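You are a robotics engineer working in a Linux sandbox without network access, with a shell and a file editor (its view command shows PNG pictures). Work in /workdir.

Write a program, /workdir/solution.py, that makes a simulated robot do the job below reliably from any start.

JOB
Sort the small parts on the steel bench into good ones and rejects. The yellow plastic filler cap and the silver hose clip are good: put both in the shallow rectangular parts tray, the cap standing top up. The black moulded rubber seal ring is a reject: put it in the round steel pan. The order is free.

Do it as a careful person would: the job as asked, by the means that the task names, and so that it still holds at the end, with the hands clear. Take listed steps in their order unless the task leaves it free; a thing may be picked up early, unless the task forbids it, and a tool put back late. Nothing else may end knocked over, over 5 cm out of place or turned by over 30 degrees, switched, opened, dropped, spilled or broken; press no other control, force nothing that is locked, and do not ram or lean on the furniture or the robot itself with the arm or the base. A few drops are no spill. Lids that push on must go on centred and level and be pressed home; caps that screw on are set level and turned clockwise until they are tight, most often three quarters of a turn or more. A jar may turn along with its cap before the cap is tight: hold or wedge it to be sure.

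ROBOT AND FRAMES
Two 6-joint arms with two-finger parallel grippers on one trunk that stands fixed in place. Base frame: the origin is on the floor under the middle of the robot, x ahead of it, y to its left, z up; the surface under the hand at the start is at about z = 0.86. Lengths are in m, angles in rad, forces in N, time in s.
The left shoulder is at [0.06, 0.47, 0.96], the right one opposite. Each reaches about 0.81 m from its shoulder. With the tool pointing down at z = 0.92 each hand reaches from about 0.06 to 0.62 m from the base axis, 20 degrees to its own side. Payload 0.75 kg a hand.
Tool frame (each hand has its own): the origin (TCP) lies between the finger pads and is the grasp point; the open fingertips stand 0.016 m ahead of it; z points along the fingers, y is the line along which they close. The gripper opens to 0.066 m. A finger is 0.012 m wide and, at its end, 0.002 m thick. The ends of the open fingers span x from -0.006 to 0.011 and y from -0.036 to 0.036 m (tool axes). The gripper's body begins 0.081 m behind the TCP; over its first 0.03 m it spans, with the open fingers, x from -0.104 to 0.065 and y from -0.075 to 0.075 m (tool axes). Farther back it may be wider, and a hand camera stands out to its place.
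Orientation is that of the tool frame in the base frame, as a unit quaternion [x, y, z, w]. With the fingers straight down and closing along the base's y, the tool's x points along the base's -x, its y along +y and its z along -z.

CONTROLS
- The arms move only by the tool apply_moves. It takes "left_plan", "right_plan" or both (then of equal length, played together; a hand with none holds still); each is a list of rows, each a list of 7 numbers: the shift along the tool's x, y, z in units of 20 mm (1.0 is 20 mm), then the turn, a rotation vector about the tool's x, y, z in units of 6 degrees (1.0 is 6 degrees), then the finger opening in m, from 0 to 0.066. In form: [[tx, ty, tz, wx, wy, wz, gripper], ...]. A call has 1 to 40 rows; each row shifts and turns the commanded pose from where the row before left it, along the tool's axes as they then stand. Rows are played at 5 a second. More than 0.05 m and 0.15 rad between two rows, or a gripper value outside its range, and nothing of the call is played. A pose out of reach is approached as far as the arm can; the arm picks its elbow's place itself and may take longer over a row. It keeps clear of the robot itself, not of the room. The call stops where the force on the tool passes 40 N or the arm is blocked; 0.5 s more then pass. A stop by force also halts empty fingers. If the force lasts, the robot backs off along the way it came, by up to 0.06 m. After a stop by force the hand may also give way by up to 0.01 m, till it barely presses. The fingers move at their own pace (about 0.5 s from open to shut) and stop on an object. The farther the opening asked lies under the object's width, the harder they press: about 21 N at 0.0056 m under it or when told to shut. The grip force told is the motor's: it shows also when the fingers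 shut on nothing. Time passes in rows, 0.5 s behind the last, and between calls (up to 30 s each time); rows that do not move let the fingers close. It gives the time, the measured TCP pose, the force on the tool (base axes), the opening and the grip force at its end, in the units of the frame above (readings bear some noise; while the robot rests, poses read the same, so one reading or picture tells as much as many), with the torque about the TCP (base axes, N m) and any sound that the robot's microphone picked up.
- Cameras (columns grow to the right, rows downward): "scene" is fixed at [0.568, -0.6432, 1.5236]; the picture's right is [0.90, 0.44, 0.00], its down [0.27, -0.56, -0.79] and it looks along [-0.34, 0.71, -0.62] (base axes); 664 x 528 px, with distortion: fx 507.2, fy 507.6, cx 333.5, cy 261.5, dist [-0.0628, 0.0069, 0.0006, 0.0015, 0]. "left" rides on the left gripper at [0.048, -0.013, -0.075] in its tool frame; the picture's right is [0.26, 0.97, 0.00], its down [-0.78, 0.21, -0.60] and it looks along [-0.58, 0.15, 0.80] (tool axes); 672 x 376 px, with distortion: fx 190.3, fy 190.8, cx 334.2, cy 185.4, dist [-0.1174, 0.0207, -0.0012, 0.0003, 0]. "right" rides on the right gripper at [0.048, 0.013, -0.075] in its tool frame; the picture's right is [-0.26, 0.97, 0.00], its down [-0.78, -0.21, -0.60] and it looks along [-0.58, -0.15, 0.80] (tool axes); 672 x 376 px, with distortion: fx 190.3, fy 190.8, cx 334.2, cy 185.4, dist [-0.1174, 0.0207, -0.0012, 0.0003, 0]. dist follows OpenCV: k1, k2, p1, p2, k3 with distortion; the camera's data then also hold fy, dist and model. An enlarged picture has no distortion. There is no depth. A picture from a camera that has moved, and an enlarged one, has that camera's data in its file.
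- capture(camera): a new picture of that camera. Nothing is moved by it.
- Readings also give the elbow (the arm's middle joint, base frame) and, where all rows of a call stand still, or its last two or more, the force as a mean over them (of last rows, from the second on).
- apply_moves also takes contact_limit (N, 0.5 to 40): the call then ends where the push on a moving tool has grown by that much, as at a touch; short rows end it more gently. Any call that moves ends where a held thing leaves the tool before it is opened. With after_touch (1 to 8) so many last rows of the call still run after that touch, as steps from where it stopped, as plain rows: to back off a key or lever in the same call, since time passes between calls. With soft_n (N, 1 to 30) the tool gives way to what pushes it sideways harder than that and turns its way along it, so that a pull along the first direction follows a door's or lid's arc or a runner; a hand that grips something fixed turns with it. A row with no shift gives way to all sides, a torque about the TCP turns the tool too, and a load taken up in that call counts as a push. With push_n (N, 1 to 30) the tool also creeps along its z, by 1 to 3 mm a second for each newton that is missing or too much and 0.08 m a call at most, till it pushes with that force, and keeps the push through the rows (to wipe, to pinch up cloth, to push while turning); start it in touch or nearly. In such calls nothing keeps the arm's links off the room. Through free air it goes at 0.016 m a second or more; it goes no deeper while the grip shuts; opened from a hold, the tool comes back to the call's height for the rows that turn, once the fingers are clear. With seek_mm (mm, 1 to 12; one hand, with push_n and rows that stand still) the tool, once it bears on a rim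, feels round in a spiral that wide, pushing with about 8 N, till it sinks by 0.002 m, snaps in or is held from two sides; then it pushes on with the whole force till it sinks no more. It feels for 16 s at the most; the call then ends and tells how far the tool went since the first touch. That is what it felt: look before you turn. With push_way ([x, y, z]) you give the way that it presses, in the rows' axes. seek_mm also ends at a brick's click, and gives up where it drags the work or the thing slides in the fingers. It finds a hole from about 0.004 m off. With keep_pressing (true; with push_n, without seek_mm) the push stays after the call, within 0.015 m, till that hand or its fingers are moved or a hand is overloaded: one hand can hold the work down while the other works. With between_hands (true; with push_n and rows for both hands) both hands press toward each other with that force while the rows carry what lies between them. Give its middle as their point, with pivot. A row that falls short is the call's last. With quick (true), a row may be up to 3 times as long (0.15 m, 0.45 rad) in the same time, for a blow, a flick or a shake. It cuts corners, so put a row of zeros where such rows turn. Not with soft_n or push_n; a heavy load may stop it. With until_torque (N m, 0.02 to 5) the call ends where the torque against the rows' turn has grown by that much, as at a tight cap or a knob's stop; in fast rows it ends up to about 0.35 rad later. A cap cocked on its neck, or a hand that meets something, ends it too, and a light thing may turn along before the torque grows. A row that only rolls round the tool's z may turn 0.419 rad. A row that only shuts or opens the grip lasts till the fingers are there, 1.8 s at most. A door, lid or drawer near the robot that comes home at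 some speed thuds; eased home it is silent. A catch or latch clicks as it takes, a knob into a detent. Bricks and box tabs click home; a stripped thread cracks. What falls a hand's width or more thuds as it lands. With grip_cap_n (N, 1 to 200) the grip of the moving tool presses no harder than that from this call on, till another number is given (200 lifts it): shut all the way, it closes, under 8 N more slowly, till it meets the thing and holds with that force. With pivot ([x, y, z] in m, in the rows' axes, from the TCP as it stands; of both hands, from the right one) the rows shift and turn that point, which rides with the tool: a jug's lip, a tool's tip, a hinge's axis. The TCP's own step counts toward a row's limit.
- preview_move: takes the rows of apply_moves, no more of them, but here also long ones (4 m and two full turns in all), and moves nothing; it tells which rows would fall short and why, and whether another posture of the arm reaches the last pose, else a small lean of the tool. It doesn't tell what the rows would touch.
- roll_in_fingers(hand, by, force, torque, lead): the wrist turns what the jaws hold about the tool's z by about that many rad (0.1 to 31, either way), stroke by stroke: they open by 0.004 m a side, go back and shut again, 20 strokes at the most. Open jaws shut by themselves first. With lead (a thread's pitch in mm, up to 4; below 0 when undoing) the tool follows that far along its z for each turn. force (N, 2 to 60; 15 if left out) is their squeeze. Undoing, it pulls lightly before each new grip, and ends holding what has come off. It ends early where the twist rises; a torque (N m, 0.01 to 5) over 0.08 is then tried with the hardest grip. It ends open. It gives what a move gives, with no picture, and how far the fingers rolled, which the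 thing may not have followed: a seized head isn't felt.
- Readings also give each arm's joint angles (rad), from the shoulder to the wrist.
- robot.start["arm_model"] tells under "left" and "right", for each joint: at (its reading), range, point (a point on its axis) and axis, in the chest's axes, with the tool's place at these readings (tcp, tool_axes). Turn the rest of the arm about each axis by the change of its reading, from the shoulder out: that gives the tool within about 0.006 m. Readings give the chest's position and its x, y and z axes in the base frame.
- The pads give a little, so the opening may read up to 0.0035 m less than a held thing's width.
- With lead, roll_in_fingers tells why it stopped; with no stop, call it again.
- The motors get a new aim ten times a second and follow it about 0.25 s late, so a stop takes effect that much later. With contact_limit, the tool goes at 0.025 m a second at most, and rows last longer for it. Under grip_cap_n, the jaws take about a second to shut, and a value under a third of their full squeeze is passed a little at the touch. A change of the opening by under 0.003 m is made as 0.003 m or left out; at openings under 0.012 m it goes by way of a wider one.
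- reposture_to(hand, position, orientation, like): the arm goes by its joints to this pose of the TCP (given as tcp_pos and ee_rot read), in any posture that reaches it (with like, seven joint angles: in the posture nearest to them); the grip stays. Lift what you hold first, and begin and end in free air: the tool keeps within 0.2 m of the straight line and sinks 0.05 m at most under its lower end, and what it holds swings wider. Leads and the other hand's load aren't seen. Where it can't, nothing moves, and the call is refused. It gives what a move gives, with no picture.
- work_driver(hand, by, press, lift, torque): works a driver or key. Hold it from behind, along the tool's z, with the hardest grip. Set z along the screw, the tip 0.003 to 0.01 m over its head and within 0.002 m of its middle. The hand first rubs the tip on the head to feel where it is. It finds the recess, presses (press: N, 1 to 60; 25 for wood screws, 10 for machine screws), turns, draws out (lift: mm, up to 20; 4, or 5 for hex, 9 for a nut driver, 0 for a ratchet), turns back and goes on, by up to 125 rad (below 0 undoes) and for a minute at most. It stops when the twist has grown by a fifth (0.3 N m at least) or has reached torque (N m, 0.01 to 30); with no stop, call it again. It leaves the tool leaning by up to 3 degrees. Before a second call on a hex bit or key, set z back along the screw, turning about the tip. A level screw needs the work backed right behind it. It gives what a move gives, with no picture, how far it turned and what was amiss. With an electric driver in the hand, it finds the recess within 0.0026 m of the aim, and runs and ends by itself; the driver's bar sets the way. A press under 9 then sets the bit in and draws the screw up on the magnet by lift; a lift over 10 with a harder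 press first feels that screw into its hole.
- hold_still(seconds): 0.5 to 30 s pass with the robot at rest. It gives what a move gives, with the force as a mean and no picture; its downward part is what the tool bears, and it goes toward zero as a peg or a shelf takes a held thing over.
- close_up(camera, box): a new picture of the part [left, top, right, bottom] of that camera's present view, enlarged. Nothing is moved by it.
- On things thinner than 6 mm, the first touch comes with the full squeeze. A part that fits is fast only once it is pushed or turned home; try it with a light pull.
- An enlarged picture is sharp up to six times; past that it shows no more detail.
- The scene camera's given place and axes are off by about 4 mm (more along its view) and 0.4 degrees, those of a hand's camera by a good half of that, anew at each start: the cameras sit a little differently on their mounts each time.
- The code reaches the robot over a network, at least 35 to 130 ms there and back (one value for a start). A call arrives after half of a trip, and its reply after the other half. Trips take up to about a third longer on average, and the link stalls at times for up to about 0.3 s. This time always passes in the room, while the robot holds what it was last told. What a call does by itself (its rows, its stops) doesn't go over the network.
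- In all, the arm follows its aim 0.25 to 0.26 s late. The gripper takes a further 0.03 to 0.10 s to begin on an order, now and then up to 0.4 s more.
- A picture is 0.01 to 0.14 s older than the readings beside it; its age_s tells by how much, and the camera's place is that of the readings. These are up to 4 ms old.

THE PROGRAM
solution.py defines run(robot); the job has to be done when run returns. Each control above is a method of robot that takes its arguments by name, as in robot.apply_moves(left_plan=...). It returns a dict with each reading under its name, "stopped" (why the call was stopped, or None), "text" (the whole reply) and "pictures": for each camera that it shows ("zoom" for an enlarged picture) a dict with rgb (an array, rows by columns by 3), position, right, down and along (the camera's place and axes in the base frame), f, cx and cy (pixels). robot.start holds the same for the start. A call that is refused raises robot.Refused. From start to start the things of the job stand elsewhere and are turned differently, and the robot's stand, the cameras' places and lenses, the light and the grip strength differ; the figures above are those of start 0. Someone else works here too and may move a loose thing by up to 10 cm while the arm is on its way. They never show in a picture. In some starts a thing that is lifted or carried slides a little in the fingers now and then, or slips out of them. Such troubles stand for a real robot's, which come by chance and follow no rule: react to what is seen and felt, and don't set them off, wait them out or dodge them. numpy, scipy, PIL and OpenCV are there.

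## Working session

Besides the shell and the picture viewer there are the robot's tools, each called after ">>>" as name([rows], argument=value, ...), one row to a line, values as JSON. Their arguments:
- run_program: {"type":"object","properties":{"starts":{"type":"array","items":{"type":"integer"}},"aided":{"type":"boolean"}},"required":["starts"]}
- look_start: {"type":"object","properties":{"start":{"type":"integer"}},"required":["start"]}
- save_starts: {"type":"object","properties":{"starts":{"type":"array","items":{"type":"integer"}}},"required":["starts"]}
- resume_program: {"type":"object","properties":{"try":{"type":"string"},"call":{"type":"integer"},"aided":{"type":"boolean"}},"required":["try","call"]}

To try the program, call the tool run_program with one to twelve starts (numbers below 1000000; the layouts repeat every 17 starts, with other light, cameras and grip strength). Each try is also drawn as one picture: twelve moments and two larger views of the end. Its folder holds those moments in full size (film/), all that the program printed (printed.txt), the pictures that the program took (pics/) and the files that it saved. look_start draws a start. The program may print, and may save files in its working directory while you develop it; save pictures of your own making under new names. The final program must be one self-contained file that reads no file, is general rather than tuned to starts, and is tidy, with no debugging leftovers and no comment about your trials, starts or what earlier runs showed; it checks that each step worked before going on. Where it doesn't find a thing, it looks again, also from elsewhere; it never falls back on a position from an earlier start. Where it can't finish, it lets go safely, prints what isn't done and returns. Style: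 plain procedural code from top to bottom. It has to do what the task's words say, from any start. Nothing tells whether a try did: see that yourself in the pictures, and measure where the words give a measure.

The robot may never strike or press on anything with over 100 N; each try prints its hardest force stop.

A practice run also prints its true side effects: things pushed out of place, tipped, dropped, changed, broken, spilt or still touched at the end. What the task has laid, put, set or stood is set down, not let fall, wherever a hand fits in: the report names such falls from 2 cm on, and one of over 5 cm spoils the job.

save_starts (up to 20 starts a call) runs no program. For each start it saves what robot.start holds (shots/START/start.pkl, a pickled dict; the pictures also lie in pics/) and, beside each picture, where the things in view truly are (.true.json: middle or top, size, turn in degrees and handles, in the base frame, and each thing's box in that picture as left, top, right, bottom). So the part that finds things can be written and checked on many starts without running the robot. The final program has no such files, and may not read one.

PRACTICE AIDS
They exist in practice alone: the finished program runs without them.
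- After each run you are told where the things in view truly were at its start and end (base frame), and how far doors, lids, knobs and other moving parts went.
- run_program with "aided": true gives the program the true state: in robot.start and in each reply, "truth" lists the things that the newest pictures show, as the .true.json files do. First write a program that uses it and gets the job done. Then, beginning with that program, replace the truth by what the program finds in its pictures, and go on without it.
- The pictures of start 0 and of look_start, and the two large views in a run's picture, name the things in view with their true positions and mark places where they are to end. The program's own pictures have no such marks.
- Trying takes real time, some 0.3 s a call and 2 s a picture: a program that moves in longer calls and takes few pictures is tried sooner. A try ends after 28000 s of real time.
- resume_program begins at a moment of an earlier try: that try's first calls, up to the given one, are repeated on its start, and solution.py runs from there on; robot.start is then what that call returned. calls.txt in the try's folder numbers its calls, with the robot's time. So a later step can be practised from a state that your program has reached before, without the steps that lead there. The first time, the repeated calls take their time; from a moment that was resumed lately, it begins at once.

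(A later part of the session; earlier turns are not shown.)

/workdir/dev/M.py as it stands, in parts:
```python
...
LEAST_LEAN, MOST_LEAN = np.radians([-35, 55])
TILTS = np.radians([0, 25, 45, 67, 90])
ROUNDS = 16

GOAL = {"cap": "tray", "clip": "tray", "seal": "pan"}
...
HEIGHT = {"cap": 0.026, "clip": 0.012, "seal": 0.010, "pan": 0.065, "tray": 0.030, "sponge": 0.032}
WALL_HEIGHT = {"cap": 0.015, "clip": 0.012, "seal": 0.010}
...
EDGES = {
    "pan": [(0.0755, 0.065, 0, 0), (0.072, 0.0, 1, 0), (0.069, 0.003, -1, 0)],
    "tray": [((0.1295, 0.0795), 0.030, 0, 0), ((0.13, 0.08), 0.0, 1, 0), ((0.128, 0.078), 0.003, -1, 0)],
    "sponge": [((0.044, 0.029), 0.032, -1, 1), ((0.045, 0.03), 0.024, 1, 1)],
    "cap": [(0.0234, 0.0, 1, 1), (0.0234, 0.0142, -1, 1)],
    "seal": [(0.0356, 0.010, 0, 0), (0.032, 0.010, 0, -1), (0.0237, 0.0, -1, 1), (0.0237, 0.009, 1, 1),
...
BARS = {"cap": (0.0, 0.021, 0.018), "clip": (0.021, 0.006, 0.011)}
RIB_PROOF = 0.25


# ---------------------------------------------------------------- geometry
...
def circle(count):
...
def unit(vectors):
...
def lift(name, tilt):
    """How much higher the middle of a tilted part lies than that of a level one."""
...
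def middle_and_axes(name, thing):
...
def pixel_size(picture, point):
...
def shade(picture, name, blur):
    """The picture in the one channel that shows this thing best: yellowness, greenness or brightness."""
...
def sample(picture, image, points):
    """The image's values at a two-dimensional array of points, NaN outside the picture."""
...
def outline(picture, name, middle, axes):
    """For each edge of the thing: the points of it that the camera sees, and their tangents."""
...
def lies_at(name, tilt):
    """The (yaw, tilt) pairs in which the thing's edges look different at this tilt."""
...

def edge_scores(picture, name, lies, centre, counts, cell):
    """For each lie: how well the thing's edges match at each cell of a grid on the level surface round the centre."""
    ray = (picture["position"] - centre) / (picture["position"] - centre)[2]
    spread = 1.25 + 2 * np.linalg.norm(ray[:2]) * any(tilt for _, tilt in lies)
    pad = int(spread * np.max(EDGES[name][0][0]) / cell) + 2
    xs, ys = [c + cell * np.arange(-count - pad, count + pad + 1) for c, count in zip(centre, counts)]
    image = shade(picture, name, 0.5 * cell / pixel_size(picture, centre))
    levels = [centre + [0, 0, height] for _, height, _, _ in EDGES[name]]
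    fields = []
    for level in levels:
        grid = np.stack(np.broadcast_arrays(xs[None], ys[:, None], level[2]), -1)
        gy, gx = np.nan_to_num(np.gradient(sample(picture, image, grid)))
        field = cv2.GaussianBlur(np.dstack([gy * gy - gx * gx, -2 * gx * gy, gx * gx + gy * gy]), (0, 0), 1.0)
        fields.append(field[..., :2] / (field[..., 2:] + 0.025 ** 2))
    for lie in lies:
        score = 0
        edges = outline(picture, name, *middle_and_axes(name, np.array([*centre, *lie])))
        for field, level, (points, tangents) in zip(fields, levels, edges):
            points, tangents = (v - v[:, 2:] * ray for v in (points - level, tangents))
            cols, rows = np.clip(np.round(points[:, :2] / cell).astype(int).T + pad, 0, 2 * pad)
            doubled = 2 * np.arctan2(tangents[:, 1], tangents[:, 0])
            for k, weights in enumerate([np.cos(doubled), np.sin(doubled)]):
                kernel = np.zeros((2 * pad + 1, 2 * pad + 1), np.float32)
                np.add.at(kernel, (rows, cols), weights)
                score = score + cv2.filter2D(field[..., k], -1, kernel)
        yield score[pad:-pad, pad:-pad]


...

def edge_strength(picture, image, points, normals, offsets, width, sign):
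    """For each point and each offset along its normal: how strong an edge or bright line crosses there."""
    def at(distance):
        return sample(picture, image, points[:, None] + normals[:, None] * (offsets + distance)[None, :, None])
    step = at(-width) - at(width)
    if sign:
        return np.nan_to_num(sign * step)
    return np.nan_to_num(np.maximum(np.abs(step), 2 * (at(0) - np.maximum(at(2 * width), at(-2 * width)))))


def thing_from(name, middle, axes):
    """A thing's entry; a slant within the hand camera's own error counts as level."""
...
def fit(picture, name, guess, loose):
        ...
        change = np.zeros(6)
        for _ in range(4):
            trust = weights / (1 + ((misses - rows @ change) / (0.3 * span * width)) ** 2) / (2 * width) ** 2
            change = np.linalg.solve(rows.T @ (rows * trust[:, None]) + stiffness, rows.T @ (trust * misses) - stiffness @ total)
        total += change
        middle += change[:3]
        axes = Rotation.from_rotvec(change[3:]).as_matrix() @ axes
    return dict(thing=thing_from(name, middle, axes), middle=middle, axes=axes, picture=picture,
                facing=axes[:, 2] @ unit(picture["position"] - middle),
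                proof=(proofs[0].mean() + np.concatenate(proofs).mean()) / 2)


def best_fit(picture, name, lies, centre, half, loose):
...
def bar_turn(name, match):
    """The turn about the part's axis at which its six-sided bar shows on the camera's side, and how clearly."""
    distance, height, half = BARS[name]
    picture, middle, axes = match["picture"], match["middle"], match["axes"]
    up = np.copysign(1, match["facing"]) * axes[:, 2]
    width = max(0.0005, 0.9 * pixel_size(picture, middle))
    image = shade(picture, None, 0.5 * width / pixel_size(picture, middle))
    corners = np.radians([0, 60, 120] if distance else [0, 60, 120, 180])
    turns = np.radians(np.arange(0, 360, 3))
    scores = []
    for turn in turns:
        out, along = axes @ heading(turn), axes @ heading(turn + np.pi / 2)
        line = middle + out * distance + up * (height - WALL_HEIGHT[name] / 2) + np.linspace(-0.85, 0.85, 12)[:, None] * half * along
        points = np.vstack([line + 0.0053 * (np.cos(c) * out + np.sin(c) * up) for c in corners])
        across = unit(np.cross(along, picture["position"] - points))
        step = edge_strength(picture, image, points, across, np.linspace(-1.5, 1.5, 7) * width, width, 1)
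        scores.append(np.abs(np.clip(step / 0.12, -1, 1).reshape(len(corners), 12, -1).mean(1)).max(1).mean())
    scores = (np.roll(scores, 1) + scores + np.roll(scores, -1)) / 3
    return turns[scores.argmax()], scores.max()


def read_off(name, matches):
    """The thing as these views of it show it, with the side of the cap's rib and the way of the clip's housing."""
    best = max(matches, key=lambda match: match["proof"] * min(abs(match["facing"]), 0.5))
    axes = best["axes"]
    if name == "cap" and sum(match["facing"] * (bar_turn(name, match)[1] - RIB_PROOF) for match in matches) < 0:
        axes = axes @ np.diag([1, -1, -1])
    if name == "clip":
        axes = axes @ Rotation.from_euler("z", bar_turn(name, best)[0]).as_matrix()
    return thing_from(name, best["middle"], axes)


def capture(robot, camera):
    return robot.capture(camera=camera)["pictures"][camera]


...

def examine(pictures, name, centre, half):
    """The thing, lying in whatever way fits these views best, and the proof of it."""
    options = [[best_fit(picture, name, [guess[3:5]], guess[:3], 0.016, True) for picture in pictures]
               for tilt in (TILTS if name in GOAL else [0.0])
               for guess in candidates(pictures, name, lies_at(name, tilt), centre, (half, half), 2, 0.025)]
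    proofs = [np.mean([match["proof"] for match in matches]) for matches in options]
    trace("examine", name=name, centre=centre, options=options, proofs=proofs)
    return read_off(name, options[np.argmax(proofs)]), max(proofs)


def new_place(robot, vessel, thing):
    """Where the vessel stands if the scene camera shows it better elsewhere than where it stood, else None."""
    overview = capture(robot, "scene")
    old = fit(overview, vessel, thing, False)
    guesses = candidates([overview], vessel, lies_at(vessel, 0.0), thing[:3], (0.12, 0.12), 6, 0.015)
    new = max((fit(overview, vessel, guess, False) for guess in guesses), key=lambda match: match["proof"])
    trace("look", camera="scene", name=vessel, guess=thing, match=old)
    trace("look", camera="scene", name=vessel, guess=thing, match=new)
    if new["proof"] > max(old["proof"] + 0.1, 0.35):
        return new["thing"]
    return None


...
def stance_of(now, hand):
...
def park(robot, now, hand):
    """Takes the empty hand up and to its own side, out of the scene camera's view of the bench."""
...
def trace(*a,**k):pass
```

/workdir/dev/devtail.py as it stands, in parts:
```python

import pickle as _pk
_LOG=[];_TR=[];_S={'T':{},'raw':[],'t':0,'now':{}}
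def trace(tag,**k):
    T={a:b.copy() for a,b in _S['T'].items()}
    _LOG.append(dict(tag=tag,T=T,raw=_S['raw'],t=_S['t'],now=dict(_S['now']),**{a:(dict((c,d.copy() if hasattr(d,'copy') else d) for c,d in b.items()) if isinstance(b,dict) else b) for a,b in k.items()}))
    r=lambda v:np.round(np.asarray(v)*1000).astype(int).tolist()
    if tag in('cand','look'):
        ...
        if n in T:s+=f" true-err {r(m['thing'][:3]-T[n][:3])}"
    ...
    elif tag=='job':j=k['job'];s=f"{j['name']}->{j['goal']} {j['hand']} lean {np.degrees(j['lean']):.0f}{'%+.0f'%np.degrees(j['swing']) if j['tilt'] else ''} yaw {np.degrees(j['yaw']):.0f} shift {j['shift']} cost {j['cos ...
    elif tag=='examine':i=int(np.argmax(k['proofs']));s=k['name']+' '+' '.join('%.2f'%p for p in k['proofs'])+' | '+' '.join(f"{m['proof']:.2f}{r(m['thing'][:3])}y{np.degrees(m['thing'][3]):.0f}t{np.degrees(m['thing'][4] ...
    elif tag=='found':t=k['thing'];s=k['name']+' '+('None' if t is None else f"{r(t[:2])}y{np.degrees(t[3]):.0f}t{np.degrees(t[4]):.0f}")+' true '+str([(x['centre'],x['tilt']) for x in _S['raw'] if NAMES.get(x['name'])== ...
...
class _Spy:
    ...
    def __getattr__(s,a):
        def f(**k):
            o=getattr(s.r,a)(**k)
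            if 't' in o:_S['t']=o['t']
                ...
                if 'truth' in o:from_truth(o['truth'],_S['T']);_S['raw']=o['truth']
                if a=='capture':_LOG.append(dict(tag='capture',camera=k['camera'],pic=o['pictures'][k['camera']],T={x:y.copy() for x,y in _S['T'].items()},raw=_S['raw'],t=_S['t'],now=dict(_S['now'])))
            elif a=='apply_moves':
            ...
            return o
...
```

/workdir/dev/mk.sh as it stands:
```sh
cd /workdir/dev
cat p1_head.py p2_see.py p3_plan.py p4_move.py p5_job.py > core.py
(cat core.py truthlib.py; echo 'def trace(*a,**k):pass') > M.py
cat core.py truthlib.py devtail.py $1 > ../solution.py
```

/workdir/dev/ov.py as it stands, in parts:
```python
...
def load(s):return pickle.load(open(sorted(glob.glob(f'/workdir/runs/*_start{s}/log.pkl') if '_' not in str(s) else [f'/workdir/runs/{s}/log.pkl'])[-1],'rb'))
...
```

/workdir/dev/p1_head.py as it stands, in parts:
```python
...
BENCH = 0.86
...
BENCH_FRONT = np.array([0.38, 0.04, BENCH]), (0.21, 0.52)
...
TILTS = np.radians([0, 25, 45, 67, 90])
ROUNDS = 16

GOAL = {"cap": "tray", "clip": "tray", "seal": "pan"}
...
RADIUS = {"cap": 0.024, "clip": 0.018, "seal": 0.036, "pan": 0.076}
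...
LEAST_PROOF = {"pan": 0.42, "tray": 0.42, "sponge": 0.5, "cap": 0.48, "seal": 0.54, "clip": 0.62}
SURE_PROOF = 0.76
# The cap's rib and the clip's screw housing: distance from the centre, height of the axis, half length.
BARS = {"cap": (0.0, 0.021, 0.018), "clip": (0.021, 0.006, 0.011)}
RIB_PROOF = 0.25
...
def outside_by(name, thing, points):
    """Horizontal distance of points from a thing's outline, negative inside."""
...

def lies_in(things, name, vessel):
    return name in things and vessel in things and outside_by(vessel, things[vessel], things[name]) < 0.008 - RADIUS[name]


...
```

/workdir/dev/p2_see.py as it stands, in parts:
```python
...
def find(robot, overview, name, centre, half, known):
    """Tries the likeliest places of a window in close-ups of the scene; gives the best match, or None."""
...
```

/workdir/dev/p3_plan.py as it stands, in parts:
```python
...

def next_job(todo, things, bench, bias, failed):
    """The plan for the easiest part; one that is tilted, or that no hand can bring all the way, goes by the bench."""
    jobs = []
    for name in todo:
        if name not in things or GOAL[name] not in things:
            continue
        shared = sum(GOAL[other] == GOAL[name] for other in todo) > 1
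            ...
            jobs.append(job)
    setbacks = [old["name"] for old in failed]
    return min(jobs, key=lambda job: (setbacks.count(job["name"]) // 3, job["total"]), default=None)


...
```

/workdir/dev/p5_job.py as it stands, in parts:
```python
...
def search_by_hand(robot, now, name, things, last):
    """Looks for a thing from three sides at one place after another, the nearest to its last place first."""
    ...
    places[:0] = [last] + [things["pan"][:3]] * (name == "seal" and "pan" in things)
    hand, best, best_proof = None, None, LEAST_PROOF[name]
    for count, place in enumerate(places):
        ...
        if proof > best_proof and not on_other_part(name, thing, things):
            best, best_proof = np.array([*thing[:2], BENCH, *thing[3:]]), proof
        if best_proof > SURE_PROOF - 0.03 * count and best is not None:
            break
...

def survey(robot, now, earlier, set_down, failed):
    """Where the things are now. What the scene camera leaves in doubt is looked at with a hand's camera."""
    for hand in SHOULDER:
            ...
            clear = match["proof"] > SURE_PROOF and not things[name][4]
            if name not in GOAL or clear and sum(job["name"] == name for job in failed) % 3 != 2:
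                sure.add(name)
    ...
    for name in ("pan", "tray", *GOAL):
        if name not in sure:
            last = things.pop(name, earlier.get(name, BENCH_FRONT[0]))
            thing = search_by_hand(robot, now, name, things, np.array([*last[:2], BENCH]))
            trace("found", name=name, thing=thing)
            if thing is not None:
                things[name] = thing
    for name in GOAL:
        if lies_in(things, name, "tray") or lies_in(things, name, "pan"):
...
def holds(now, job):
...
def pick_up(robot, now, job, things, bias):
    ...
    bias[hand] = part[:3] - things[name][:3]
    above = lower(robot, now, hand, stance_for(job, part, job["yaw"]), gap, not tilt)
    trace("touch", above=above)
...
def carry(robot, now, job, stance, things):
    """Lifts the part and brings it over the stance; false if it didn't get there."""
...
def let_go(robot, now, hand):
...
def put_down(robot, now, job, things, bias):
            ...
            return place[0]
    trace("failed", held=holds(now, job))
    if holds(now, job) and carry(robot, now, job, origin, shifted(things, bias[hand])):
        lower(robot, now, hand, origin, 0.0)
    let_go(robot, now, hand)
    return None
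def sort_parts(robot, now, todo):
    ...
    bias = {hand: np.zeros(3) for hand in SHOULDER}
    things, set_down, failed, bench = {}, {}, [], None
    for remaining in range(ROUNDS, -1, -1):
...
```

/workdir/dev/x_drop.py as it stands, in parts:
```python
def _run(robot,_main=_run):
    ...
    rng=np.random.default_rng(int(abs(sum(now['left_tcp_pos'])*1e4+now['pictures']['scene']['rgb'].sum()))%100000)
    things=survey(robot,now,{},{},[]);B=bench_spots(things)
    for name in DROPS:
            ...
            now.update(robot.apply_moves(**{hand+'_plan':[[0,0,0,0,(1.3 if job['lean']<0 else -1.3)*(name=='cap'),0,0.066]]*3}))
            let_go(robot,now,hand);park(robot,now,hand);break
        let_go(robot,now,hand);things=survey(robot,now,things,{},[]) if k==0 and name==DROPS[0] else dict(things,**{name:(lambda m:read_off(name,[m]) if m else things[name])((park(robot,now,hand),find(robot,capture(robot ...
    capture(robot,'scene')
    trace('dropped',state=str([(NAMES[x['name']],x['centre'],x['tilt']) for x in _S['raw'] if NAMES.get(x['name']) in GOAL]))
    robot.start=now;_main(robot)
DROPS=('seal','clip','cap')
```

View /tmp/a.png

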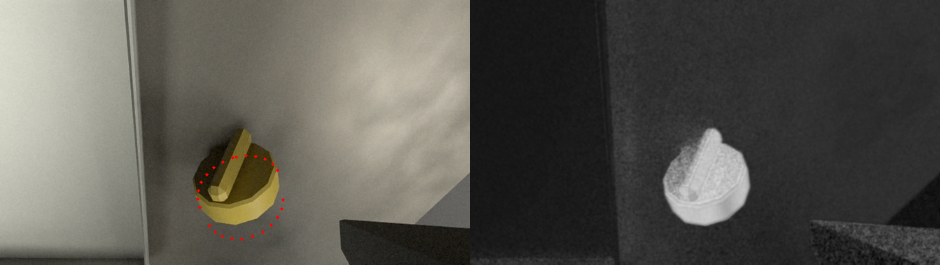

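```bash
cd /workdir/dev
python - <<'E'
def sub(f,a,b,n=1):
    s=open(f).read();assert a in s,(f,a);open(f,'w').write(s.replace(a,b) if n==0 else s.replace(a,b,n))
f='p2_see.py'
s=open(f).read()
i=s.index('def edge_scores(');j=s.index('def edge_strength(')
s=s[:i]+'''def openness(picture, middle, axes):
    """The weight of a view of a part: little where it is seen edge-on, as any straight double edge looks like that."""
    return min(abs(axes[:, 2] @ unit(picture["position"] - middle)), 0.6) + 0.02


def edge_scores(picture, name, lies, centre, counts, cell):
    """For each lie: how well the thing's edges match at each cell of a level grid, and the weight of this view."""
    camera, tilt = picture["position"], lies[0][1]
    pad = int((3 if tilt else 1.25) * np.max(EDGES[name][0][0]) / cell) + 2
    xs, ys = [c + cell * np.arange(-count - pad, count + pad + 1) for c, count in zip(centre, counts)]
    image = shade(picture, name, 0.5 * cell / pixel_size(picture, centre))
    levels = [centre[2] + height + lift(name, tilt) for _, height, _, _ in EDGES[name]]
    fields = []
    for level in levels:
        grid = np.stack(np.broadcast_arrays(xs[None], ys[:, None], level), -1)
        gy, gx = np.nan_to_num(np.gradient(sample(picture, image, grid)))
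        field = cv2.GaussianBlur(np.dstack([gy * gy - gx * gx, -2 * gx * gy, gx * gx + gy * gy]), (0, 0), 1.0)
        fields.append([field[..., k] / (field[..., 2] + 0.025 ** 2) for k in (0, 1)])
    for lie in lies:
        middle, axes = middle_and_axes(name, np.array([*centre, *lie]))
        score = np.zeros((2 * counts[1] + 1, 2 * counts[0] + 1), np.float32)
        for field, level, (points, tangents) in zip(fields, levels, outline(picture, name, middle, axes)):
            here, ahead = (camera + (p - camera) * (level - camera[2]) / (p[:, 2:] - camera[2]) - centre
                           for p in (points, points + 0.0001 * tangents))
            cells = np.clip(np.round(here[:, :2] / cell).astype(int) + pad, 0, 2 * pad)
            for (col, row), angle in zip(cells, 2 * np.arctan2(*(ahead - here).T[1::-1])):
                window = slice(row, row + score.shape[0]), slice(col, col + score.shape[1])
                cv2.scaleAdd(field[0][window], np.cos(angle), score, score)
                cv2.scaleAdd(field[1][window], np.sin(angle), score, score)
        yield score, openness(picture, middle, axes)


def candidates(pictures, name, lies, centre, half, count, apart):
    """[x, y, z, yaw, tilt, score] where the thing matches best in a window; several views may differ a little."""
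    finest, slack = (0.0006, 1) if len(pictures) == 1 else (0.0012, 13)
    cell = max(np.max(EDGES[name][0][0]) / 45, 0.5 * pixel_size(pictures[0], centre), finest)
    counts = [int(h / cell) for h in half]
    xs, ys = [c + cell * np.arange(-count, count + 1) for c, count in zip(centre, counts)]
    best, best_lie = np.full((len(ys), len(xs)), -np.inf), np.zeros((len(ys), len(xs), 2))
    for lie, *views in zip(lies, *(edge_scores(picture, name, lies, centre, counts, cell) for picture in pictures)):
        score = sum(weight * cv2.dilate(one, np.ones((slack, slack), np.uint8)) for one, weight in views)
        score /= max(sum(weight for _, weight in views), 0.3 * len(views))
        best_lie[score > best] = lie
        best = np.maximum(best, score)
    found = []
    for _ in range(count):
        row, col = np.unravel_index(best.argmax(), best.shape)
        found.append(np.array([xs[col], ys[row], centre[2], *best_lie[row, col], best[row, col]]))
        best[np.hypot(xs[None] - xs[col], ys[:, None] - ys[row]) < apart] = -np.inf
    return found


'''+s[j:]
s=s.replace('''                facing=axes[:, 2] @ unit(picture["position"] - middle),
''','''                weight=openness(picture, middle, axes),
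''')
s=s.replace('''np.copysign(1, match["facing"]) * axes[:, 2]''','''np.copysign(1, axes[:, 2] @ (picture["position"] - middle)) * axes[:, 2]''')
i=s.index('def read_off(');j=s.index('def capture(')
s=s[:i]+'''def rib_along_axis(matches):
    """Whether the cap's rib is on the side that the fitted axis points to.

    Seen from the side, the rib sticks out of the body's outline; seen from the front, its edges show on the face.
    """
    facings = [match["axes"][:, 2] @ unit(match["picture"]["position"] - match["middle"]) for match in matches]
    if np.abs(facings).min() > 0.45 or abs(matches[0]["axes"][2, 2]) > 0.8:
        front = np.abs(facings).argmax()
        return (bar_turn("cap", matches[front])[1] > RIB_PROOF) == (facings[front] > 0)
    _, height, half = BARS["cap"]
    disc = np.linspace(0.1, 1, 8)[:, None, None] * half * circle(36) + [0, 0, height - WALL_HEIGHT["cap"] / 2]
    yellow = [[np.nanmean(sample(match["picture"], shade(match["picture"], "cap", 1), match["middle"] + side * disc @ match["axes"].T))
               for side in (1, -1)] for match in matches]
    trace("rib", yellow=str(np.round(np.array(yellow)@[1,-1],2)), facings=str(np.round(facings,2)))
    return np.subtract(*yellow[np.abs(facings).argmin()]) > 0


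def read_off(name, matches):
    """The thing as these views of it show it, with the side of the cap's rib and the way of the clip's housing."""
    best = max(matches, key=lambda match: match["proof"] * match["weight"])
    axes = best["axes"]
    if name == "cap" and not rib_along_axis(matches):
        axes = axes @ np.diag([1, -1, -1])
    if name == "clip":
        axes = axes @ Rotation.from_euler("z", bar_turn(name, best)[0]).as_matrix()
    return thing_from(name, best["middle"], axes)


'''+s[j:]
i=s.index('def examine(');j=s.index('def new_place(')
s=s[:i]+'''def examine(pictures, name, centre, half):
    """The thing, lying in whatever way and on whatever height fits these views best, and the proof of it."""
    ways = [(0.0, 0.0)] + (ODD_WAYS if name in GOAL else [])
    options = [[best_fit(picture, name, [guess[3:5]], guess[:3], 0.016, True) for picture in pictures]
               for height, tilt in ways
               for guess in candidates(pictures, name, lies_at(name, tilt), centre + [0, 0, height], (half, half), 2, 0.025)]
    proofs = [sum(match["proof"] * match["weight"] for match in matches) / max(sum(match["weight"] for match in matches), 0.9)
              for matches in options]
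    trace("examine", name=name, centre=centre, options=options, proofs=proofs)
    return read_off(name, options[np.argmax(proofs)]), max(proofs)


'''+s[j:]
open(f,'w').write(s)
sub('p1_head.py','TILTS = np.radians([0, 25, 45, 67, 90])\n','')
sub('p1_head.py','RIB_PROOF = 0.25','''RIB_PROOF = 0.25
# How a part may lie after a slip, as height and tilt: leaning, on its side, on the sponge or on the pan's rim.
ODD_WAYS = [(0.0, 0.45), (0.0, 0.8), (0.0, 1.17), (0.0, np.pi / 2), (HEIGHT["sponge"], 0.0), (HEIGHT["pan"], 0.0)]''')
E
sh mk.sh
cat > t_ex.py <<'E'
from ov import *
import M,time
from multiprocessing import Pool
cv2.setNumThreads(1)
D=pickle.load(open(sys.argv[1],'rb'))
def one(i):
    e=D[i];n=e['name'];t0=time.time();got={}
    M.trace=lambda tag,**k:got.update(k)
    th,p=examine(e['pics'],n,e['centre'],0.075);tr=e['true'];ms=got['options'][int(np.argmax(got['proofs']))]
    c=np.array(tr['centre']) if tr else e['T'][n][:3]
    inw=np.abs(c-e['centre'])[:2].max()<0.075;d=np.linalg.norm(th[:2]-c[:2])
    return f"{e['s']}:{e['t']} {n} {'IN ' if inw else 'out'} {'ok ' if d<0.025 else 'far'} p{p:.2f} z{th[2]*1000:.0f} y{np.degrees(th[3]):.0f} t{np.degrees(th[4]):.0f}/{tr['tilt'] if tr else '?'} 2nd{sorted(got['proofs'])[-2]:.2f} {got.get('yellow','')}{got.get('facings','')} {time.time()-t0:.0f}s",inw,d<0.025,p
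if __name__=='__main__':
    R=Pool(2).map(one,range(len(D)),1)
    for r in R:
        if r[1] or r[2] or r[3]>0.45:print(r[0])
E
time OMP_NUM_THREADS=1 timeout 570 python t_ex.py exam.pkl
```

```text
300:371.8 cap IN  ok  p0.91 z867 y74 t155/152 2nd0.81  9s
300:461.0 cap IN  ok  p0.93 z863 y69 t155/151 2nd0.91  9s
300:554.1 cap IN  ok  p0.91 z863 y68 t155/151 2nd0.90  9s
300:642.5 cap IN  ok  p0.94 z862 y39 t153/151 2nd0.93  8s
300:730.9 cap IN  ok  p0.77 z868 y-48 t89/90 2nd0.73 [-0.85 -0.12 -0.24][0.15 0.54 0.39] 9s
300:754.0 cap IN  ok  p0.78 z861 y-49 t91/90 2nd0.78 [-0.82 -0.16 -0.24][0.14 0.49 0.39] 9s
300:842.3 cap IN  ok  p0.90 z864 y-80 t152/151 2nd0.89  9s
300:930.0 cap IN  ok  p0.76 z865 y-44 t90/90 2nd0.76 [0.9  0.13 0.45][-0.13 -0.51 -0.33] 9s
300:953.8 cap IN  ok  p0.72 z862 y-43 t90/90 2nd0.72 [0.89 0.17 0.26][-0.15 -0.46 -0.37] 9s
300:1039.2 cap IN  ok  p0.91 z870 y-59 t153/152 2nd0.89  9s
300:1124.7 cap IN  ok  p0.76 z865 y-49 t90/90 2nd0.76 [0.91 0.14 0.22][-0.13 -0.51 -0.4 ] 9s
300:1149.4 cap IN  ok  p0.76 z862 y-49 t90/90 2nd0.74 [0.92 0.2  0.23][-0.13 -0.46 -0.39] 9s
300:1234.2 cap IN  ok  p0.92 z871 y-61 t152/152 2nd0.88  9s
300:1321.4 cap IN  ok  p0.75 z865 y-49 t90/90 2nd0.73 [-0.94 -0.14 -0.23][0.13 0.51 0.4 ] 9s
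300:1345.9 cap IN  ok  p0.75 z862 y-50 t90/90 2nd0.75 [-0.93 -0.22 -0.23][0.13 0.44 0.4 ] 9s
300:1434.0 cap IN  ok  p0.93 z870 y-58 t152/152 2nd0.89  10s
300:1519.0 cap IN  ok  p0.78 z867 y-49 t90/90 2nd0.78 [0.88 0.14 0.21][-0.13 -0.53 -0.42] 10s
300:1611.4 cap IN  ok  p0.91 z864 y0 t180/180 2nd0.91  10s
300:1699.7 cap IN  ok  p0.79 z864 y-53 t90/90 2nd0.79 [-0.9  -0.14 -0.22][0.11 0.52 0.41] 9s
300:1785.0 cap IN  ok  p0.92 z866 y-40 t136/152 2nd0.90  9s
300:1869.1 cap IN  ok  p0.82 z867 y-63 t89/90 2nd0.82 [-0.75 -0.19 -0.2 ][0.14 0.44 0.43] 9s
301:171.8 cap out far p0.85 z847 y-70 t94/90 2nd0.66 [-0.37 -0.03 -0.1 ][0.37 0.69 0.53] 9s
301:201.5 seal IN  far p0.69 z853 y-0 t0/180 2nd0.69  13s
301:295.4 seal IN  ok  p0.77 z859 y-0 t0/180 2nd0.76  13s
301:400.4 cap IN  ok  p0.85 z856 y-65 t88/90 2nd0.82 [ 0.02 -0.85 -0.3 ][-0.46 -0.12  0.38] 10s
301:494.6 cap IN  ok  p0.89 z856 y-65 t88/90 2nd0.89 [ 0.04 -0.53 -0.33][-0.48 -0.19  0.37] 10s
301:555.0 cap IN  ok  p0.89 z855 y-65 t87/90 2nd0.89 [-0.05  0.58  0.3 ][ 0.52  0.18 -0.38] 10s
301:615.6 cap IN  ok  p0.90 z858 y-65 t89/90 2nd0.89 [-0.07  0.57  0.3 ][ 0.5   0.19 -0.38] 10s
301:676.5 cap IN  ok  p0.89 z858 y-65 t89/90 2nd0.88 [-0.05  0.53  0.29][ 0.49  0.2  -0.38] 10s
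301:734.2 cap IN  ok  p0.90 z857 y-65 t88/90 2nd0.90 [-0.06  0.59  0.27][ 0.5   0.18 -0.39] 10s
301:791.9 cap IN  ok  p0.90 z858 y-65 t89/90 2nd0.90 [-0.06  0.53  0.3 ][ 0.5   0.2  -0.38] 10s
301:847.6 cap IN  ok  p0.89 z854 y-65 t87/90 2nd0.88 [-0.07  0.57  0.28][ 0.53  0.19 -0.39] 10s
301:906.9 cap IN  ok  p0.88 z855 y-65 t88/90 2nd0.88 [ 0.05 -0.59 -0.28][-0.52 -0.18  0.38] 10s
301:931.5 cap IN  ok  p0.84 z868 y-67 t92/90 2nd0.67 [0.09 0.77 0.25][ 0.34  0.14 -0.4 ] 10s
301:959.2 cap IN  ok  p0.87 z863 y-64 t91/90 2nd0.71 [ 0.09  0.   -0.96][-0.61 -0.44  0.16] 10s
302:142.0 clip IN  ok  p0.72 z869 y44 t88/90 2nd0.49  12s
302:210.3 seal IN  ok  p0.60 z929 y0 t0/5 2nd0.59  13s
302:254.4 seal IN  ok  p0.81 z927 y0 t0/5 2nd0.81  13s
302:296.8 seal IN  ok  p0.74 z926 y0 t0/5 2nd0.65  13s
302:383.2 seal out ok  p0.79 z931 y0 t0/5 2nd0.46  13s
302:570.2 clip IN  ok  p0.45 z863 y34 t65/90 2nd0.45  11s
302:606.4 clip out ok  p0.46 z850 y-4 t40/90 2nd0.45  12s
303:216.8 seal IN  ok  p0.83 z927 y-0 t0/0 2nd0.83  14s
303:260.4 seal out ok  p0.43 z926 y-0 t0/0 2nd0.42  13s
303:303.6 seal IN  ok  p0.67 z925 y0 t0/0 2nd0.67  14s
303:391.2 seal out ok  p0.75 z929 y0 t0/0 2nd0.42  14s
303:476.4 seal out far p0.55 z839 y-0 t0/0 2nd0.52  14s
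303:627.1 seal IN  ok  p0.83 z927 y-0 t0/0 2nd0.83  12s
real	5m50.537s
user	11m14.312s
sys	0m9.624s
```

```bash
cd /workdir/dev
python - <<'E'
def sub(f,a,b,n=1):
    s=open(f).read();assert a in s,(f,a);open(f,'w').write(s.replace(a,b) if n==0 else s.replace(a,b,n))
f='p1_head.py'
sub(f,'''    return name in things and vessel in things and outside_by(vessel, things[vessel], things[name]) < 0.008 - RADIUS[name]
''','''    if name not in things or vessel not in things or perched(things[name]):
        return False
    return outside_by(vessel, things[vessel], things[name]) < 0.008 - RADIUS[name]
''')
sub(f,'''def lies_in(''','''def perched(thing):
    return thing[2] > BENCH + 0.02


def lies_in(''')
sub(f,'SURE_PROOF = 0.76\n','SURE_PROOF = 0.76\nSEARCH_PROOF = 0.58\n')
sub(f,'ROUNDS = 16\n','ROUNDS = 18\nTRIES_A_PART = 8\n')
f='p2_see.py'
sub(f,'''    best = max(matches, key=lambda match: match["proof"] * match["weight"])
    axes = best["axes"]
''','''    best = max(matches, key=lambda match: match["proof"] * match["weight"])
    middle = np.average([match["middle"] for match in matches], 0, [match["proof"] ** 2 + 1e-6 for match in matches])
    axes = best["axes"]
''')
sub(f,'return thing_from(name, best["middle"], axes)','return thing_from(name, middle, axes)')
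f='p3_plan.py'
sub(f,'''        if name not in things or GOAL[name] not in things:
''','''        if name not in things or GOAL[name] not in things or setbacks(name, failed) >= TRIES_A_PART:
''')
sub(f,'''    setbacks = [old["name"] for old in failed]
    return min(jobs, key=lambda job: (setbacks.count(job["name"]) // 3, job["total"]), default=None)''','''    return min(jobs, key=lambda job: (setbacks(job["name"], failed) // 3, not job["tilt"], job["total"]), default=None)''')
sub(f,'''def next_job(''','''def setbacks(name, failed):
    return sum(job["name"] == name for job in failed)


def next_job(''')
f='p5_job.py'
sub(f,'hand, best, best_proof = None, None, LEAST_PROOF[name]','hand, best, best_proof = None, None, SEARCH_PROOF if name in GOAL else LEAST_PROOF[name]')
sub(f,'best, best_proof = np.array([*thing[:2], BENCH, *thing[3:]]), proof','best, best_proof = np.array([*thing[:2], thing[2] if perched(thing) else BENCH, *thing[3:]]), proof')
sub(f,'if best_proof > SURE_PROOF - 0.03 * count and best is not None:','if best is not None and best_proof > 0.7 - 0.03 * count:')
sub(f,'def survey(robot, now, earlier, set_down, failed):','def survey(robot, now, earlier, set_down, failed, lost):')
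sub(f,'sum(job["name"] == name for job in failed) % 3 != 2','setbacks(name, failed) % 3 != 2')
sub(f,'''        if name not in sure:
            last = things.pop(name, earlier.get(name, BENCH_FRONT[0]))
            thing = search_by_hand(robot, now, name, things, np.array([*last[:2], BENCH]))
            trace("found", name=name, thing=thing)
            if thing is not None:
                things[name] = thing
''','''        if name not in sure and name not in lost and setbacks(name, failed) < TRIES_A_PART:
            last = things.get(name, earlier.get(name, BENCH_FRONT[0]))
            thing = search_by_hand(robot, now, name, things, np.array([*last[:2], BENCH]))
            trace("found", name=name, thing=thing)
            if thing is None:
                lost.add(name)
            else:
                things[name] = thing
''')
sub(f,'gap, not tilt)','gap, not (tilt or perched(things[name])))')
sub(f,'things, set_down, failed, bench = {}, {}, [], None','things, set_down, failed, lost, bench = {}, {}, [], set(), None')
sub(f,'set_down, failed)\n        trace','set_down, failed, lost)\n        trace')
sub(f,'''    trace("failed", held=holds(now, job))
    if holds(now, job) and carry(''','''    trace("failed", held=holds(now, job))
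    if not holds(now, job):
        things[job["name"]][:2] = (origin[:2] + stance_of(now, hand)[:2]) / 2
    elif carry(''')
s=open('x_drop.py').read().replace('{},{},[])','{},{},[],set())').replace('things,{},[])','things,{},[],set())').replace("find(robot,capture","find(robot,capture")
s=s.replace("let_go(robot,now,hand);park(robot,now,hand);break","let_go(robot,now,hand);park(robot,now,hand);things[name][:2]=p[:2];break")
s=s.replace("    robot.start=now;_main(robot)","    robot.start=now;_S['earlier']=things;_S['bench']=B;_main(robot)")
s+='''
_survey=survey
def survey(robot,now,earlier,*a):return _survey(robot,now,earlier or _S.get('earlier',{}),*a)
_bs=bench_spots
def bench_spots(things):return _S['bench'] if 'bench' in _S else _bs(things)
'''
open('x_drop.py','w').write(s)
s=open('devtail.py').read()
s=s.replace("import pickle as _pk","import pickle as _pk,time as _tm\n_T0=_tm.time()")
s=s.replace("            o=getattr(s.r,a)(**k)","            if _tm.time()-_T0>1500:raise RuntimeError('practice wall clock guard')\n            o=getattr(s.r,a)(**k)")
s=s.replace("+(f\"rib{bar_turn('cap',m)[1]:.2f}f{m['facing']:.2f}\" if k['name']=='cap' else '')","")
s=s.replace("if a=='capture':_LOG","if a=='capture' and k['camera']=='scene':_LOG")
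open('devtail.py','w').write(s)
E
sh mk.sh x_drop.py; rm -f ../runs/00[56]*/log.pkl
```

```text
(no output)
```

>>> run_program(starts=[304,305,306,307], aided=true)

```text
start 304: the program crashed; ended at 744 s after 321 calls; force stops 0; side effects: seal s3 is still touched; head cap was dropped, not set down; clip s17 was dropped, not set down; seal s3 was dropped, not set down; oil filler cap was let fall 5 cm into its place; 36 mm hose clip was let fall 8 cm into its place; picture: runs/012_start304/film.png
truly, at the start (base frame, m): oil filler cap middle [0.33, -0.18, 0.873], turned -90.0 degrees; parts tray top [0.52, -0.18, 0.863], turned -90.0 degrees; 36 mm hose clip middle [0.395, -0.154, 0.866], turned 111.0 degrees; 72 mm oil seal middle [0.311, -0.092, 0.865], turned -48.0 degrees; drip pan middle [0.342, 0.232, 0.893], turned -165.0 degrees; parts tray middle [0.52, -0.18, 0.875], turned -90.0 degrees; combination spanner middle [0.53, 0.159, 0.864], turned -96.0 degrees; sponge middle [0.52, -0.35, 0.876]; fitting bench bushes drawer middle [0.342, -0.09, 0.721], slid to 0.0 (shut 0.0, open 0.288); wrench socket middle [0.65, 0.08, 0.879], turned -90.0 degrees
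truly, at the end (base frame, m): oil filler cap middle [0.256, -0.211, 0.873], turned -133.0 degrees; parts tray top [0.52, -0.18, 0.863], turned -90.0 degrees; 36 mm hose clip middle [0.386, -0.212, 0.866], turned -46.0 degrees; 72 mm oil seal middle [0.187, 0.189, 0.857], turned -129.0 degrees; drip pan middle [0.342, 0.232, 0.893], turned -165.0 degrees; parts tray middle [0.52, -0.18, 0.875], turned -90.0 degrees; sponge middle [0.52, -0.35, 0.876]; left spark plug middle [0.82, -0.15, 0.972], turned -90.0 degrees; right spark plug middle [0.82, -0.29, 0.972], turned -90.0 degrees; left stud nut middle [0.82, -0.06, 0.953], turned -90.0 degrees; wrench socket middle [0.65, 0.08, 0.879], turned -90.0 degrees; combination spanner middle [0.53, 0.159, 0.864], turned -96.0 degrees
truly, parts that move: fitting bench bushes drawer slides from 0 (shut) to 288 (open) mm: 0 at the start, 0 to 0 on the way, 0 at the end; fitting bench sockets drawer slides from 0 (shut) to 288 (open) mm: 0 at the start, 0 to 0 on the way, 0 at the end; valve spring retainer slides from 0 (shut) to 18 (open) mm: -0 at the start, -0 to -0 on the way, -0 at the end; fitting bench nuts drawer slides from 0 (shut) to 288 (open) mm: 0 at the start, 0 to 0 on the way, 0 at the end; spring tester ram slides from 0 (shut) to 36 (open) mm: -0 at the start, -0 to -0 on the way, -0 at the end; spring tester gauge needle turns from -5 (shut) to 280 (open) degrees: -0.1 at the start, -0.1 to -0.1 on the way, -0.1 at the end; height comparator ram slides from 0 (shut) to 78 (open) mm: -0 at the start, -0 to -0 on the way, -0 at the end; height comparator lever turns from 0 (shut) to 100 (open) degrees: -0 at the start, -0 to -0 on the way, -0 at the end
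Traceback (most recent call last):
  File "solution.py", line 1025, in run
    try:_run(_Spy(robot))
        ~~~~^^^^^^^^^^^^^
  File "solution.py", line 1054, in _run
    robot.start=now;_S['earlier']=things;_S['bench']=B;_main(robot)
                                                       ~~~~~^^^^^^^
  File "solution.py", line 958, in run
    sort_parts(robot, now, todo)
    ~~~~~~~~~~^^^^^^^^^^^^^^^^^^
  File "solution.py", line 929, in sort_parts
    things = survey(robot, now, things, set_down, failed, lost)
  File "solution.py", line 1058, in survey
    def survey(robot,now,earlier,*a):return _survey(robot,now,earlier or _S.get('earlier',{}),*a)
                                            ~~~~~~~^^^^^^^^^^^^^^^^^^^^^^^^^^^^^^^^^^^^^^^^^^^^^^
  File "solution.py", line 820, in survey
    thing = search_by_hand(robot, now, name, things, np.array([*last[:2], BENCH]))
  File "solution.py", line 786, in search_by_hand
    pictures.append(enlarge(robot, hand, capture(robot, hand), name, place, 0.1))
                                         ~~~~~~~^^^^^^^^^^^^^
  File "solution.py", line 422, in capture
    return robot.capture(camera=camera)["pictures"][camera]
           ~~~~~~~~~~~~~^^^^^^^^^^^^^^^
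  File "solution.py", line 1011, in f
    if _tm.time()-_T0>1500:raise RuntimeError('practice wall clock guard')
                           ^^^^^^^^^^^^^^^^^^^^^^^^^^^^^^^^^^^^^^^^^^^^^^^
RuntimeError: practice wall clock guard

start 305: the program ran to its end; ended at 645 s after 527 calls; force stops 0; side effects: clip s17 tipped; picture: runs/012_start305/film.png
truly, at the start (base frame, m): oil filler cap middle [0.33, -0.08, 0.873], turned -90.0 degrees; parts tray top [0.52, -0.08, 0.863], turned -90.0 degrees; 36 mm hose clip middle [0.352, -0.238, 0.866], turned 27.0 degrees; 72 mm oil seal middle [0.346, 0.016, 0.865], turned -27.0 degrees; drip pan middle [0.339, 0.286, 0.893], turned -35.0 degrees; sponge middle [0.52, -0.25, 0.876]; parts tray middle [0.52, -0.08, 0.875], turned -90.0 degrees; combination spanner middle [0.53, 0.259, 0.864], turned -96.0 degrees; fitting bench bushes drawer middle [0.342, 0.01, 0.721], slid to 0.0 (shut 0.0, open 0.288)
truly, at the end (base frame, m): oil filler cap middle [0.503, -0.153, 0.876], turned -129.0 degrees; parts tray top [0.508, -0.08, 0.863], turned -91.0 degrees; 36 mm hose clip middle [0.513, -0.1, 0.869], turned -114.0 degrees; 72 mm oil seal middle [0.347, 0.271, 0.869], turned 94.0 degrees; drip pan middle [0.339, 0.289, 0.893], turned -35.0 degrees; 62 mm ball bearing middle [0.59, 0.4, 0.869], turned -90.0 degrees
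truly, parts that move: fitting bench bushes drawer slides from 0 (shut) to 288 (open) mm: 0 at the start, 0 to 0 on the way, 0 at the end; fitting bench sockets drawer slides from 0 (shut) to 288 (open) mm: 0 at the start, 0 to 0 on the way, 0 at the end; valve spring retainer slides from 0 (shut) to 18 (open) mm: -0 at the start, -0 to -0 on the way, -0 at the end; fitting bench springs drawer slides from 0 (shut) to 288 (open) mm: 0 at the start, 0 to 0 on the way, 0 at the end
Done: the cap and the clip are in the tray, the seal is in the pan.

start 306: the program ran to its end; ended at 860 s after 627 calls; force stops 0; side effects: clip s17 tipped; drip pan was pushed out of place; dish was pushed out of place; picture: runs/012_start306/film.png
truly, at the start (base frame, m): oil filler cap middle [0.33, -0.08, 0.873], turned -90.0 degrees; parts tray top [0.52, -0.08, 0.863], turned -90.0 degrees; 36 mm hose clip middle [0.357, -0.238, 0.866], turned -155.0 degrees; 72 mm oil seal middle [0.356, 0.036, 0.865], turned -140.0 degrees; drip pan middle [0.323, 0.208, 0.893], turned -180.0 degrees; sponge middle [0.52, -0.25, 0.876]; parts tray middle [0.52, -0.08, 0.875], turned -90.0 degrees; combination spanner middle [0.53, 0.259, 0.864], turned -96.0 degrees; fitting bench bushes drawer middle [0.342, 0.01, 0.721], slid to 0.0 (shut 0.0, open 0.288)
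truly, at the end (base frame, m): oil filler cap middle [0.309, 0.333, 0.876], turned -99.0 degrees; parts tray top [0.264, 0.235, 0.863], turned -99.0 degrees; 36 mm hose clip middle [0.193, 0.168, 0.869], turned 82.0 degrees; 72 mm oil seal middle [0.245, 0.463, 0.869], turned 159.0 degrees; drip pan middle [0.239, 0.447, 0.893], turned -152.0 degrees; parts tray middle [0.264, 0.235, 0.875], turned -99.0 degrees; 62 mm ball bearing middle [0.59, 0.4, 0.869], turned -90.0 degrees
truly, parts that move: fitting bench bushes drawer slides from 0 (shut) to 288 (open) mm: 0 at the start, 0 to 0 on the way, 0 at the end; fitting bench sockets drawer slides from 0 (shut) to 288 (open) mm: 0 at the start, 0 to 0 on the way, 0 at the end; fitting bench springs drawer slides from 0 (shut) to 288 (open) mm: 0 at the start, 0 to 0 on the way, 0 at the end; valve spring retainer slides from 0 (shut) to 18 (open) mm: -0 at the start, -0 to -0 on the way, -0 at the end; fitting bench nuts drawer slides from 0 (shut) to 288 (open) mm: 0 at the start, 0 to 0 on the way, 0 at the end
Done: the cap and the clip are in the tray, the seal is in the pan.

start 307: the program ran to its end; ended at 253 s after 245 calls; force stops 0; side effects: seal s3 was dropped, not set down; 72 mm oil seal was let fall 8 cm into its place; picture: runs/012_start307/film.png
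truly, at the start (base frame, m): oil filler cap middle [0.38, 0.02, 0.873], turned -90.0 degrees; parts tray top [0.57, 0.02, 0.863], turned -90.0 degrees; 36 mm hose clip middle [0.412, -0.137, 0.866], turned -10.0 degrees; 72 mm oil seal middle [0.387, 0.108, 0.865], turned 177.0 degrees; drip pan middle [0.393, 0.297, 0.893], turned -74.0 degrees; sponge middle [0.57, -0.15, 0.876]; parts tray middle [0.57, 0.02, 0.875], turned -90.0 degrees; combination spanner middle [0.58, 0.359, 0.864], turned -96.0 degrees; fitting bench bushes drawer middle [0.392, 0.11, 0.721], slid to 0.0 (shut 0.0, open 0.288)
truly, at the end (base frame, m): oil filler cap middle [0.58, 0.065, 0.876], turned -56.0 degrees; parts tray top [0.568, 0.023, 0.863], turned -90.0 degrees; 36 mm hose clip middle [0.578, -0.006, 0.869], turned 125.0 degrees; 72 mm oil seal middle [0.392, 0.309, 0.869], turned -27.0 degrees; drip pan middle [0.396, 0.288, 0.893], turned -72.0 degrees
truly, parts that move: fitting bench bushes drawer slides from 0 (shut) to 288 (open) mm: 0 at the start, 0 to 0 on the way, 0 at the end; fitting bench sockets drawer slides from 0 (shut) to 288 (open) mm: 0 at the start, 0 to 0 on the way, 0 at the end; fitting bench springs drawer slides from 0 (shut) to 288 (open) mm: 0 at the start, 0 to 0 on the way, 0 at the end; valve spring retainer slides from 0 (shut) to 18 (open) mm: -0 at the start, -0 to -0 on the way, -0 at the end
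Done: the cap and the clip are in the tray, the seal is in the pan.
```

```bash
cd /workdir/dev; python rep.py 012 | sed -E 's/(ex0\.[0-9]+ ){6,}/ex.. /g; s/RIB [^]]*\][^]]*\]//g' | cut -c1-220
```

```text
012_start304 
    @5.8 seal->bench r0 c0.0 .84 .73 T0.4 G9.9 
    @39.8 clip->bench r-30 c0.0 .95 .90 T2.0 G32.4 
    @77.0 cap->bench r-30 c0.0 .95 .94 T0.8 G45.3 
  @108.2 DROPPED state=[('cap',[0.256,-0.211,0.873],0),('clip',[0.386,-0.212,0.866],0),('seal',[0.188,0.188,0.858],143)] ex.. ex0.29
012_start305 
    @5.9 seal->bench l0 c0.0 .77 .69 T-1.4 G11.5 
    @37.2 clip->bench r-30 c0.0 .95 .94 T4.1 G32.2 
    @68.0 cap->bench r-30 c0.0 .96 .94 T4.7 G45.8 
  @103.9 DROPPED state=[('cap',[0.483,-0.082,0.877],152),('clip',[0.307,-0.235,0.866],180),('seal',[0.421,0.18,0.865],180)] ex0.88 
  @131.5 FOUND cap [482,-91]y-136t151 true [([0.483,-0.082,0.877],152)] SURVEY[][('sponge', '-26', '-14')] 
    @131.5 cap->bench r50-61 c42.3 .71 .88 T18.2 N ex0.87 
  @184.3 FOUND cap [477,-89]y-134t151 true [([0.477,-0.08,0.877],152)] SURVEY[][('sponge', '-26', '-14')] 
    @184.3 cap->bench r15+0 c43.4 .94(-3,-16,3) .70 T0.2 G45.5 S-8.5,45.5 ex0.86 
  @256.8 FOUND cap [317,-96]y-133t147 true [([0.316,-0.084,0.874],151)] SURVEY[][('sponge', '-26', '-14')] 
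    @256.8 cap->bench r25-56 c18.1 .67 .60 T-1.4 G45.3 S0.6,45.3 short short ex0.82  
  @325.9 FOUND cap [317,-130]y-107t86 true [([0.319,-0.123,0.884],90)] 
    @325.9 cap->bench r25-57 c1.9 .92 .90 T0.8 G46.7 S-3.3,45.3 short short 
    @364.7 cap->tray r5 c0.4 .97 .95 T3.8 G46.0 [LOST t388.7 +3s z0.918] FFalse ex0.95 
  @429.0 FOUND cap [324,-136]y0t0 true [([0.325,-0.123,0.873],0)] 
    @429.0 cap->tray r5 c0.4 .96 .96 T4.3 G45.5 s.77 s.77 S4.3,45.3 .81 ex0.95 
  @498.6 FOUND cap [502,-162]y0t0 true [([0.506,-0.152,0.876],0)] 
    @498.6 seal->pan l0 c0.9 .71 .62 T2.3 G11.7 s.45 s.50 .51 S5.5,11.5 .75 ex0.93 
  @569.8 FOUND cap [502,-162]y0t0 true [([0.506,-0.152,0.876],0)] 
    @569.8 clip->tray r20 c1.3 .94 .88 T4.4 G34.7 s.62 s.74(0,-17,0) S1.8,34.7 .93 ex0.92 
  @645.3 FOUND cap [499,-163]y0t0 true [([0.503,-0.153,0.876],0)]
012_start306 
    @5.7 seal->bench l0 c0.0 .69 .66 T-2.7 G11.8 
    @36.5 clip->bench r-30 c0.0 .94 .91 T4.1 G32.6 
    @68.6 cap->bench r-30 c0.0 .97 .06 
    @86.5 cap->bench r-30 c0.0 .92 .94 T4.4 G46.6 
  @119.5 DROPPED state=[('cap',[0.365,-0.155,0.873],180),('clip',[0.457,-0.185,0.882],128),('seal',[0.329,0.217,0.869],180)] ex0.93 
  @151.6 FOUND cap [368,-151]y0t180 true [([0.365,-0.155,0.873],180)] ex0.75 
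  @178.8 FOUND clip [455,-187]y-2t51 true [([0.457,-0.185,0.882],128)] ex0.81 
  @207.3 FOUND seal [332,222]y0t0 true [([0.329,0.217,0.869],180)] 
    @207.3 clip->bench r-15+39 c2.9 .80 .79 T0.9 G47.8 S10.8,0.0 FFalse short ex0.91 
  @286.6 FOUND cap [368,-151]y-0t180 true [([0.365,-0.155,0.873],180)] ex0.44 ex0.80 
  @342.4 FOUND seal [241,320]y-0t0 true [([0.237,0.314,0.869],180)] 
    @342.4 cap->bench r-35+89 c16.7 .99 .97 T-2.1 G46.1 S-2.8,46.1 ex0.81  
  @414.1 FOUND cap [519,-76]y50t92 true [([0.516,-0.076,0.883],90)] ex0.82 
  @444.5 FOUND seal [240,320]y0t0 true [([0.237,0.314,0.869],180)] 
    @444.5 cap->bench r20+1 c15.6 .88 .88 T0.0 G45.4 S-3.1,45.4 ex0.80  
  @514.2 FOUND cap [525,-126]y49t93 true [([0.522,-0.125,0.884],90)] ex0.82 
  @542.6 FOUND seal [240,320]y0t0 true [([0.237,0.314,0.869],180)] 
    @542.6 cap->bench r5+47 c5.6 .84 .85 T-0.4 G45.4 S-4.1,45.4 ex0.81 
  @615.6 FOUND seal [240,320]y0t0 true [([0.237,0.314,0.869],180)] 
    @615.6 cap->tray r20 c0.6 .95 .91 T2.0 G46.6 s.69 s.68 S1.5,46.3 .93 ex0.82 
  @691.4 FOUND seal [240,320]y-0t0 true [([0.237,0.314,0.869],180)] 
    @691.4 seal->pan l0 c1.5 .81 .67 T-2.8 G9.1 s.74 s.74 .54 S1.8,8.9 .78 
    @735.1 clip->tray l5 c1.9 .86 .79 T-2.9 G36.7 s.11 s.40(-65,106,0) S-0.5,35.5 .76 ex0.36 ex0.81 
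  @859.7 FOUND seal [245,468]y-0t0 true [([0.245,0.463,0.869],180)]
012_start307 
    @6.0 seal->bench l0 c0.0 .88(-1,15,2) .70 T-0.8 G8.6 
    @35.2 clip->bench r-30 c0.0 .93 .90 T4.7 G32.5 
    @69.3 cap->bench l-30 c0.0 .97 .94 T-2.4 G46.0 
  @107.8 DROPPED state=[('cap',[0.346,0.043,0.873],0),('clip',[0.482,-0.138,0.866],0),('seal',[0.397,0.3,0.869],180)] 
    @107.8 cap->tray l30 c2.4 .95(1,16,-5) .95 T0.3 G46.0 s.79 s.77 S-0.3,45.5 .95 
    @155.5 seal->pan l0 c3.0 .79 .66 T-2.1 G11.7 s.71 s.71 .57 S3.1,11.7 .79 
    @200.9 clip->tray r35 c4.3 .91 .90 T4.0 G42.1 s.74 s.73 S-6.3,42.1 .88
```

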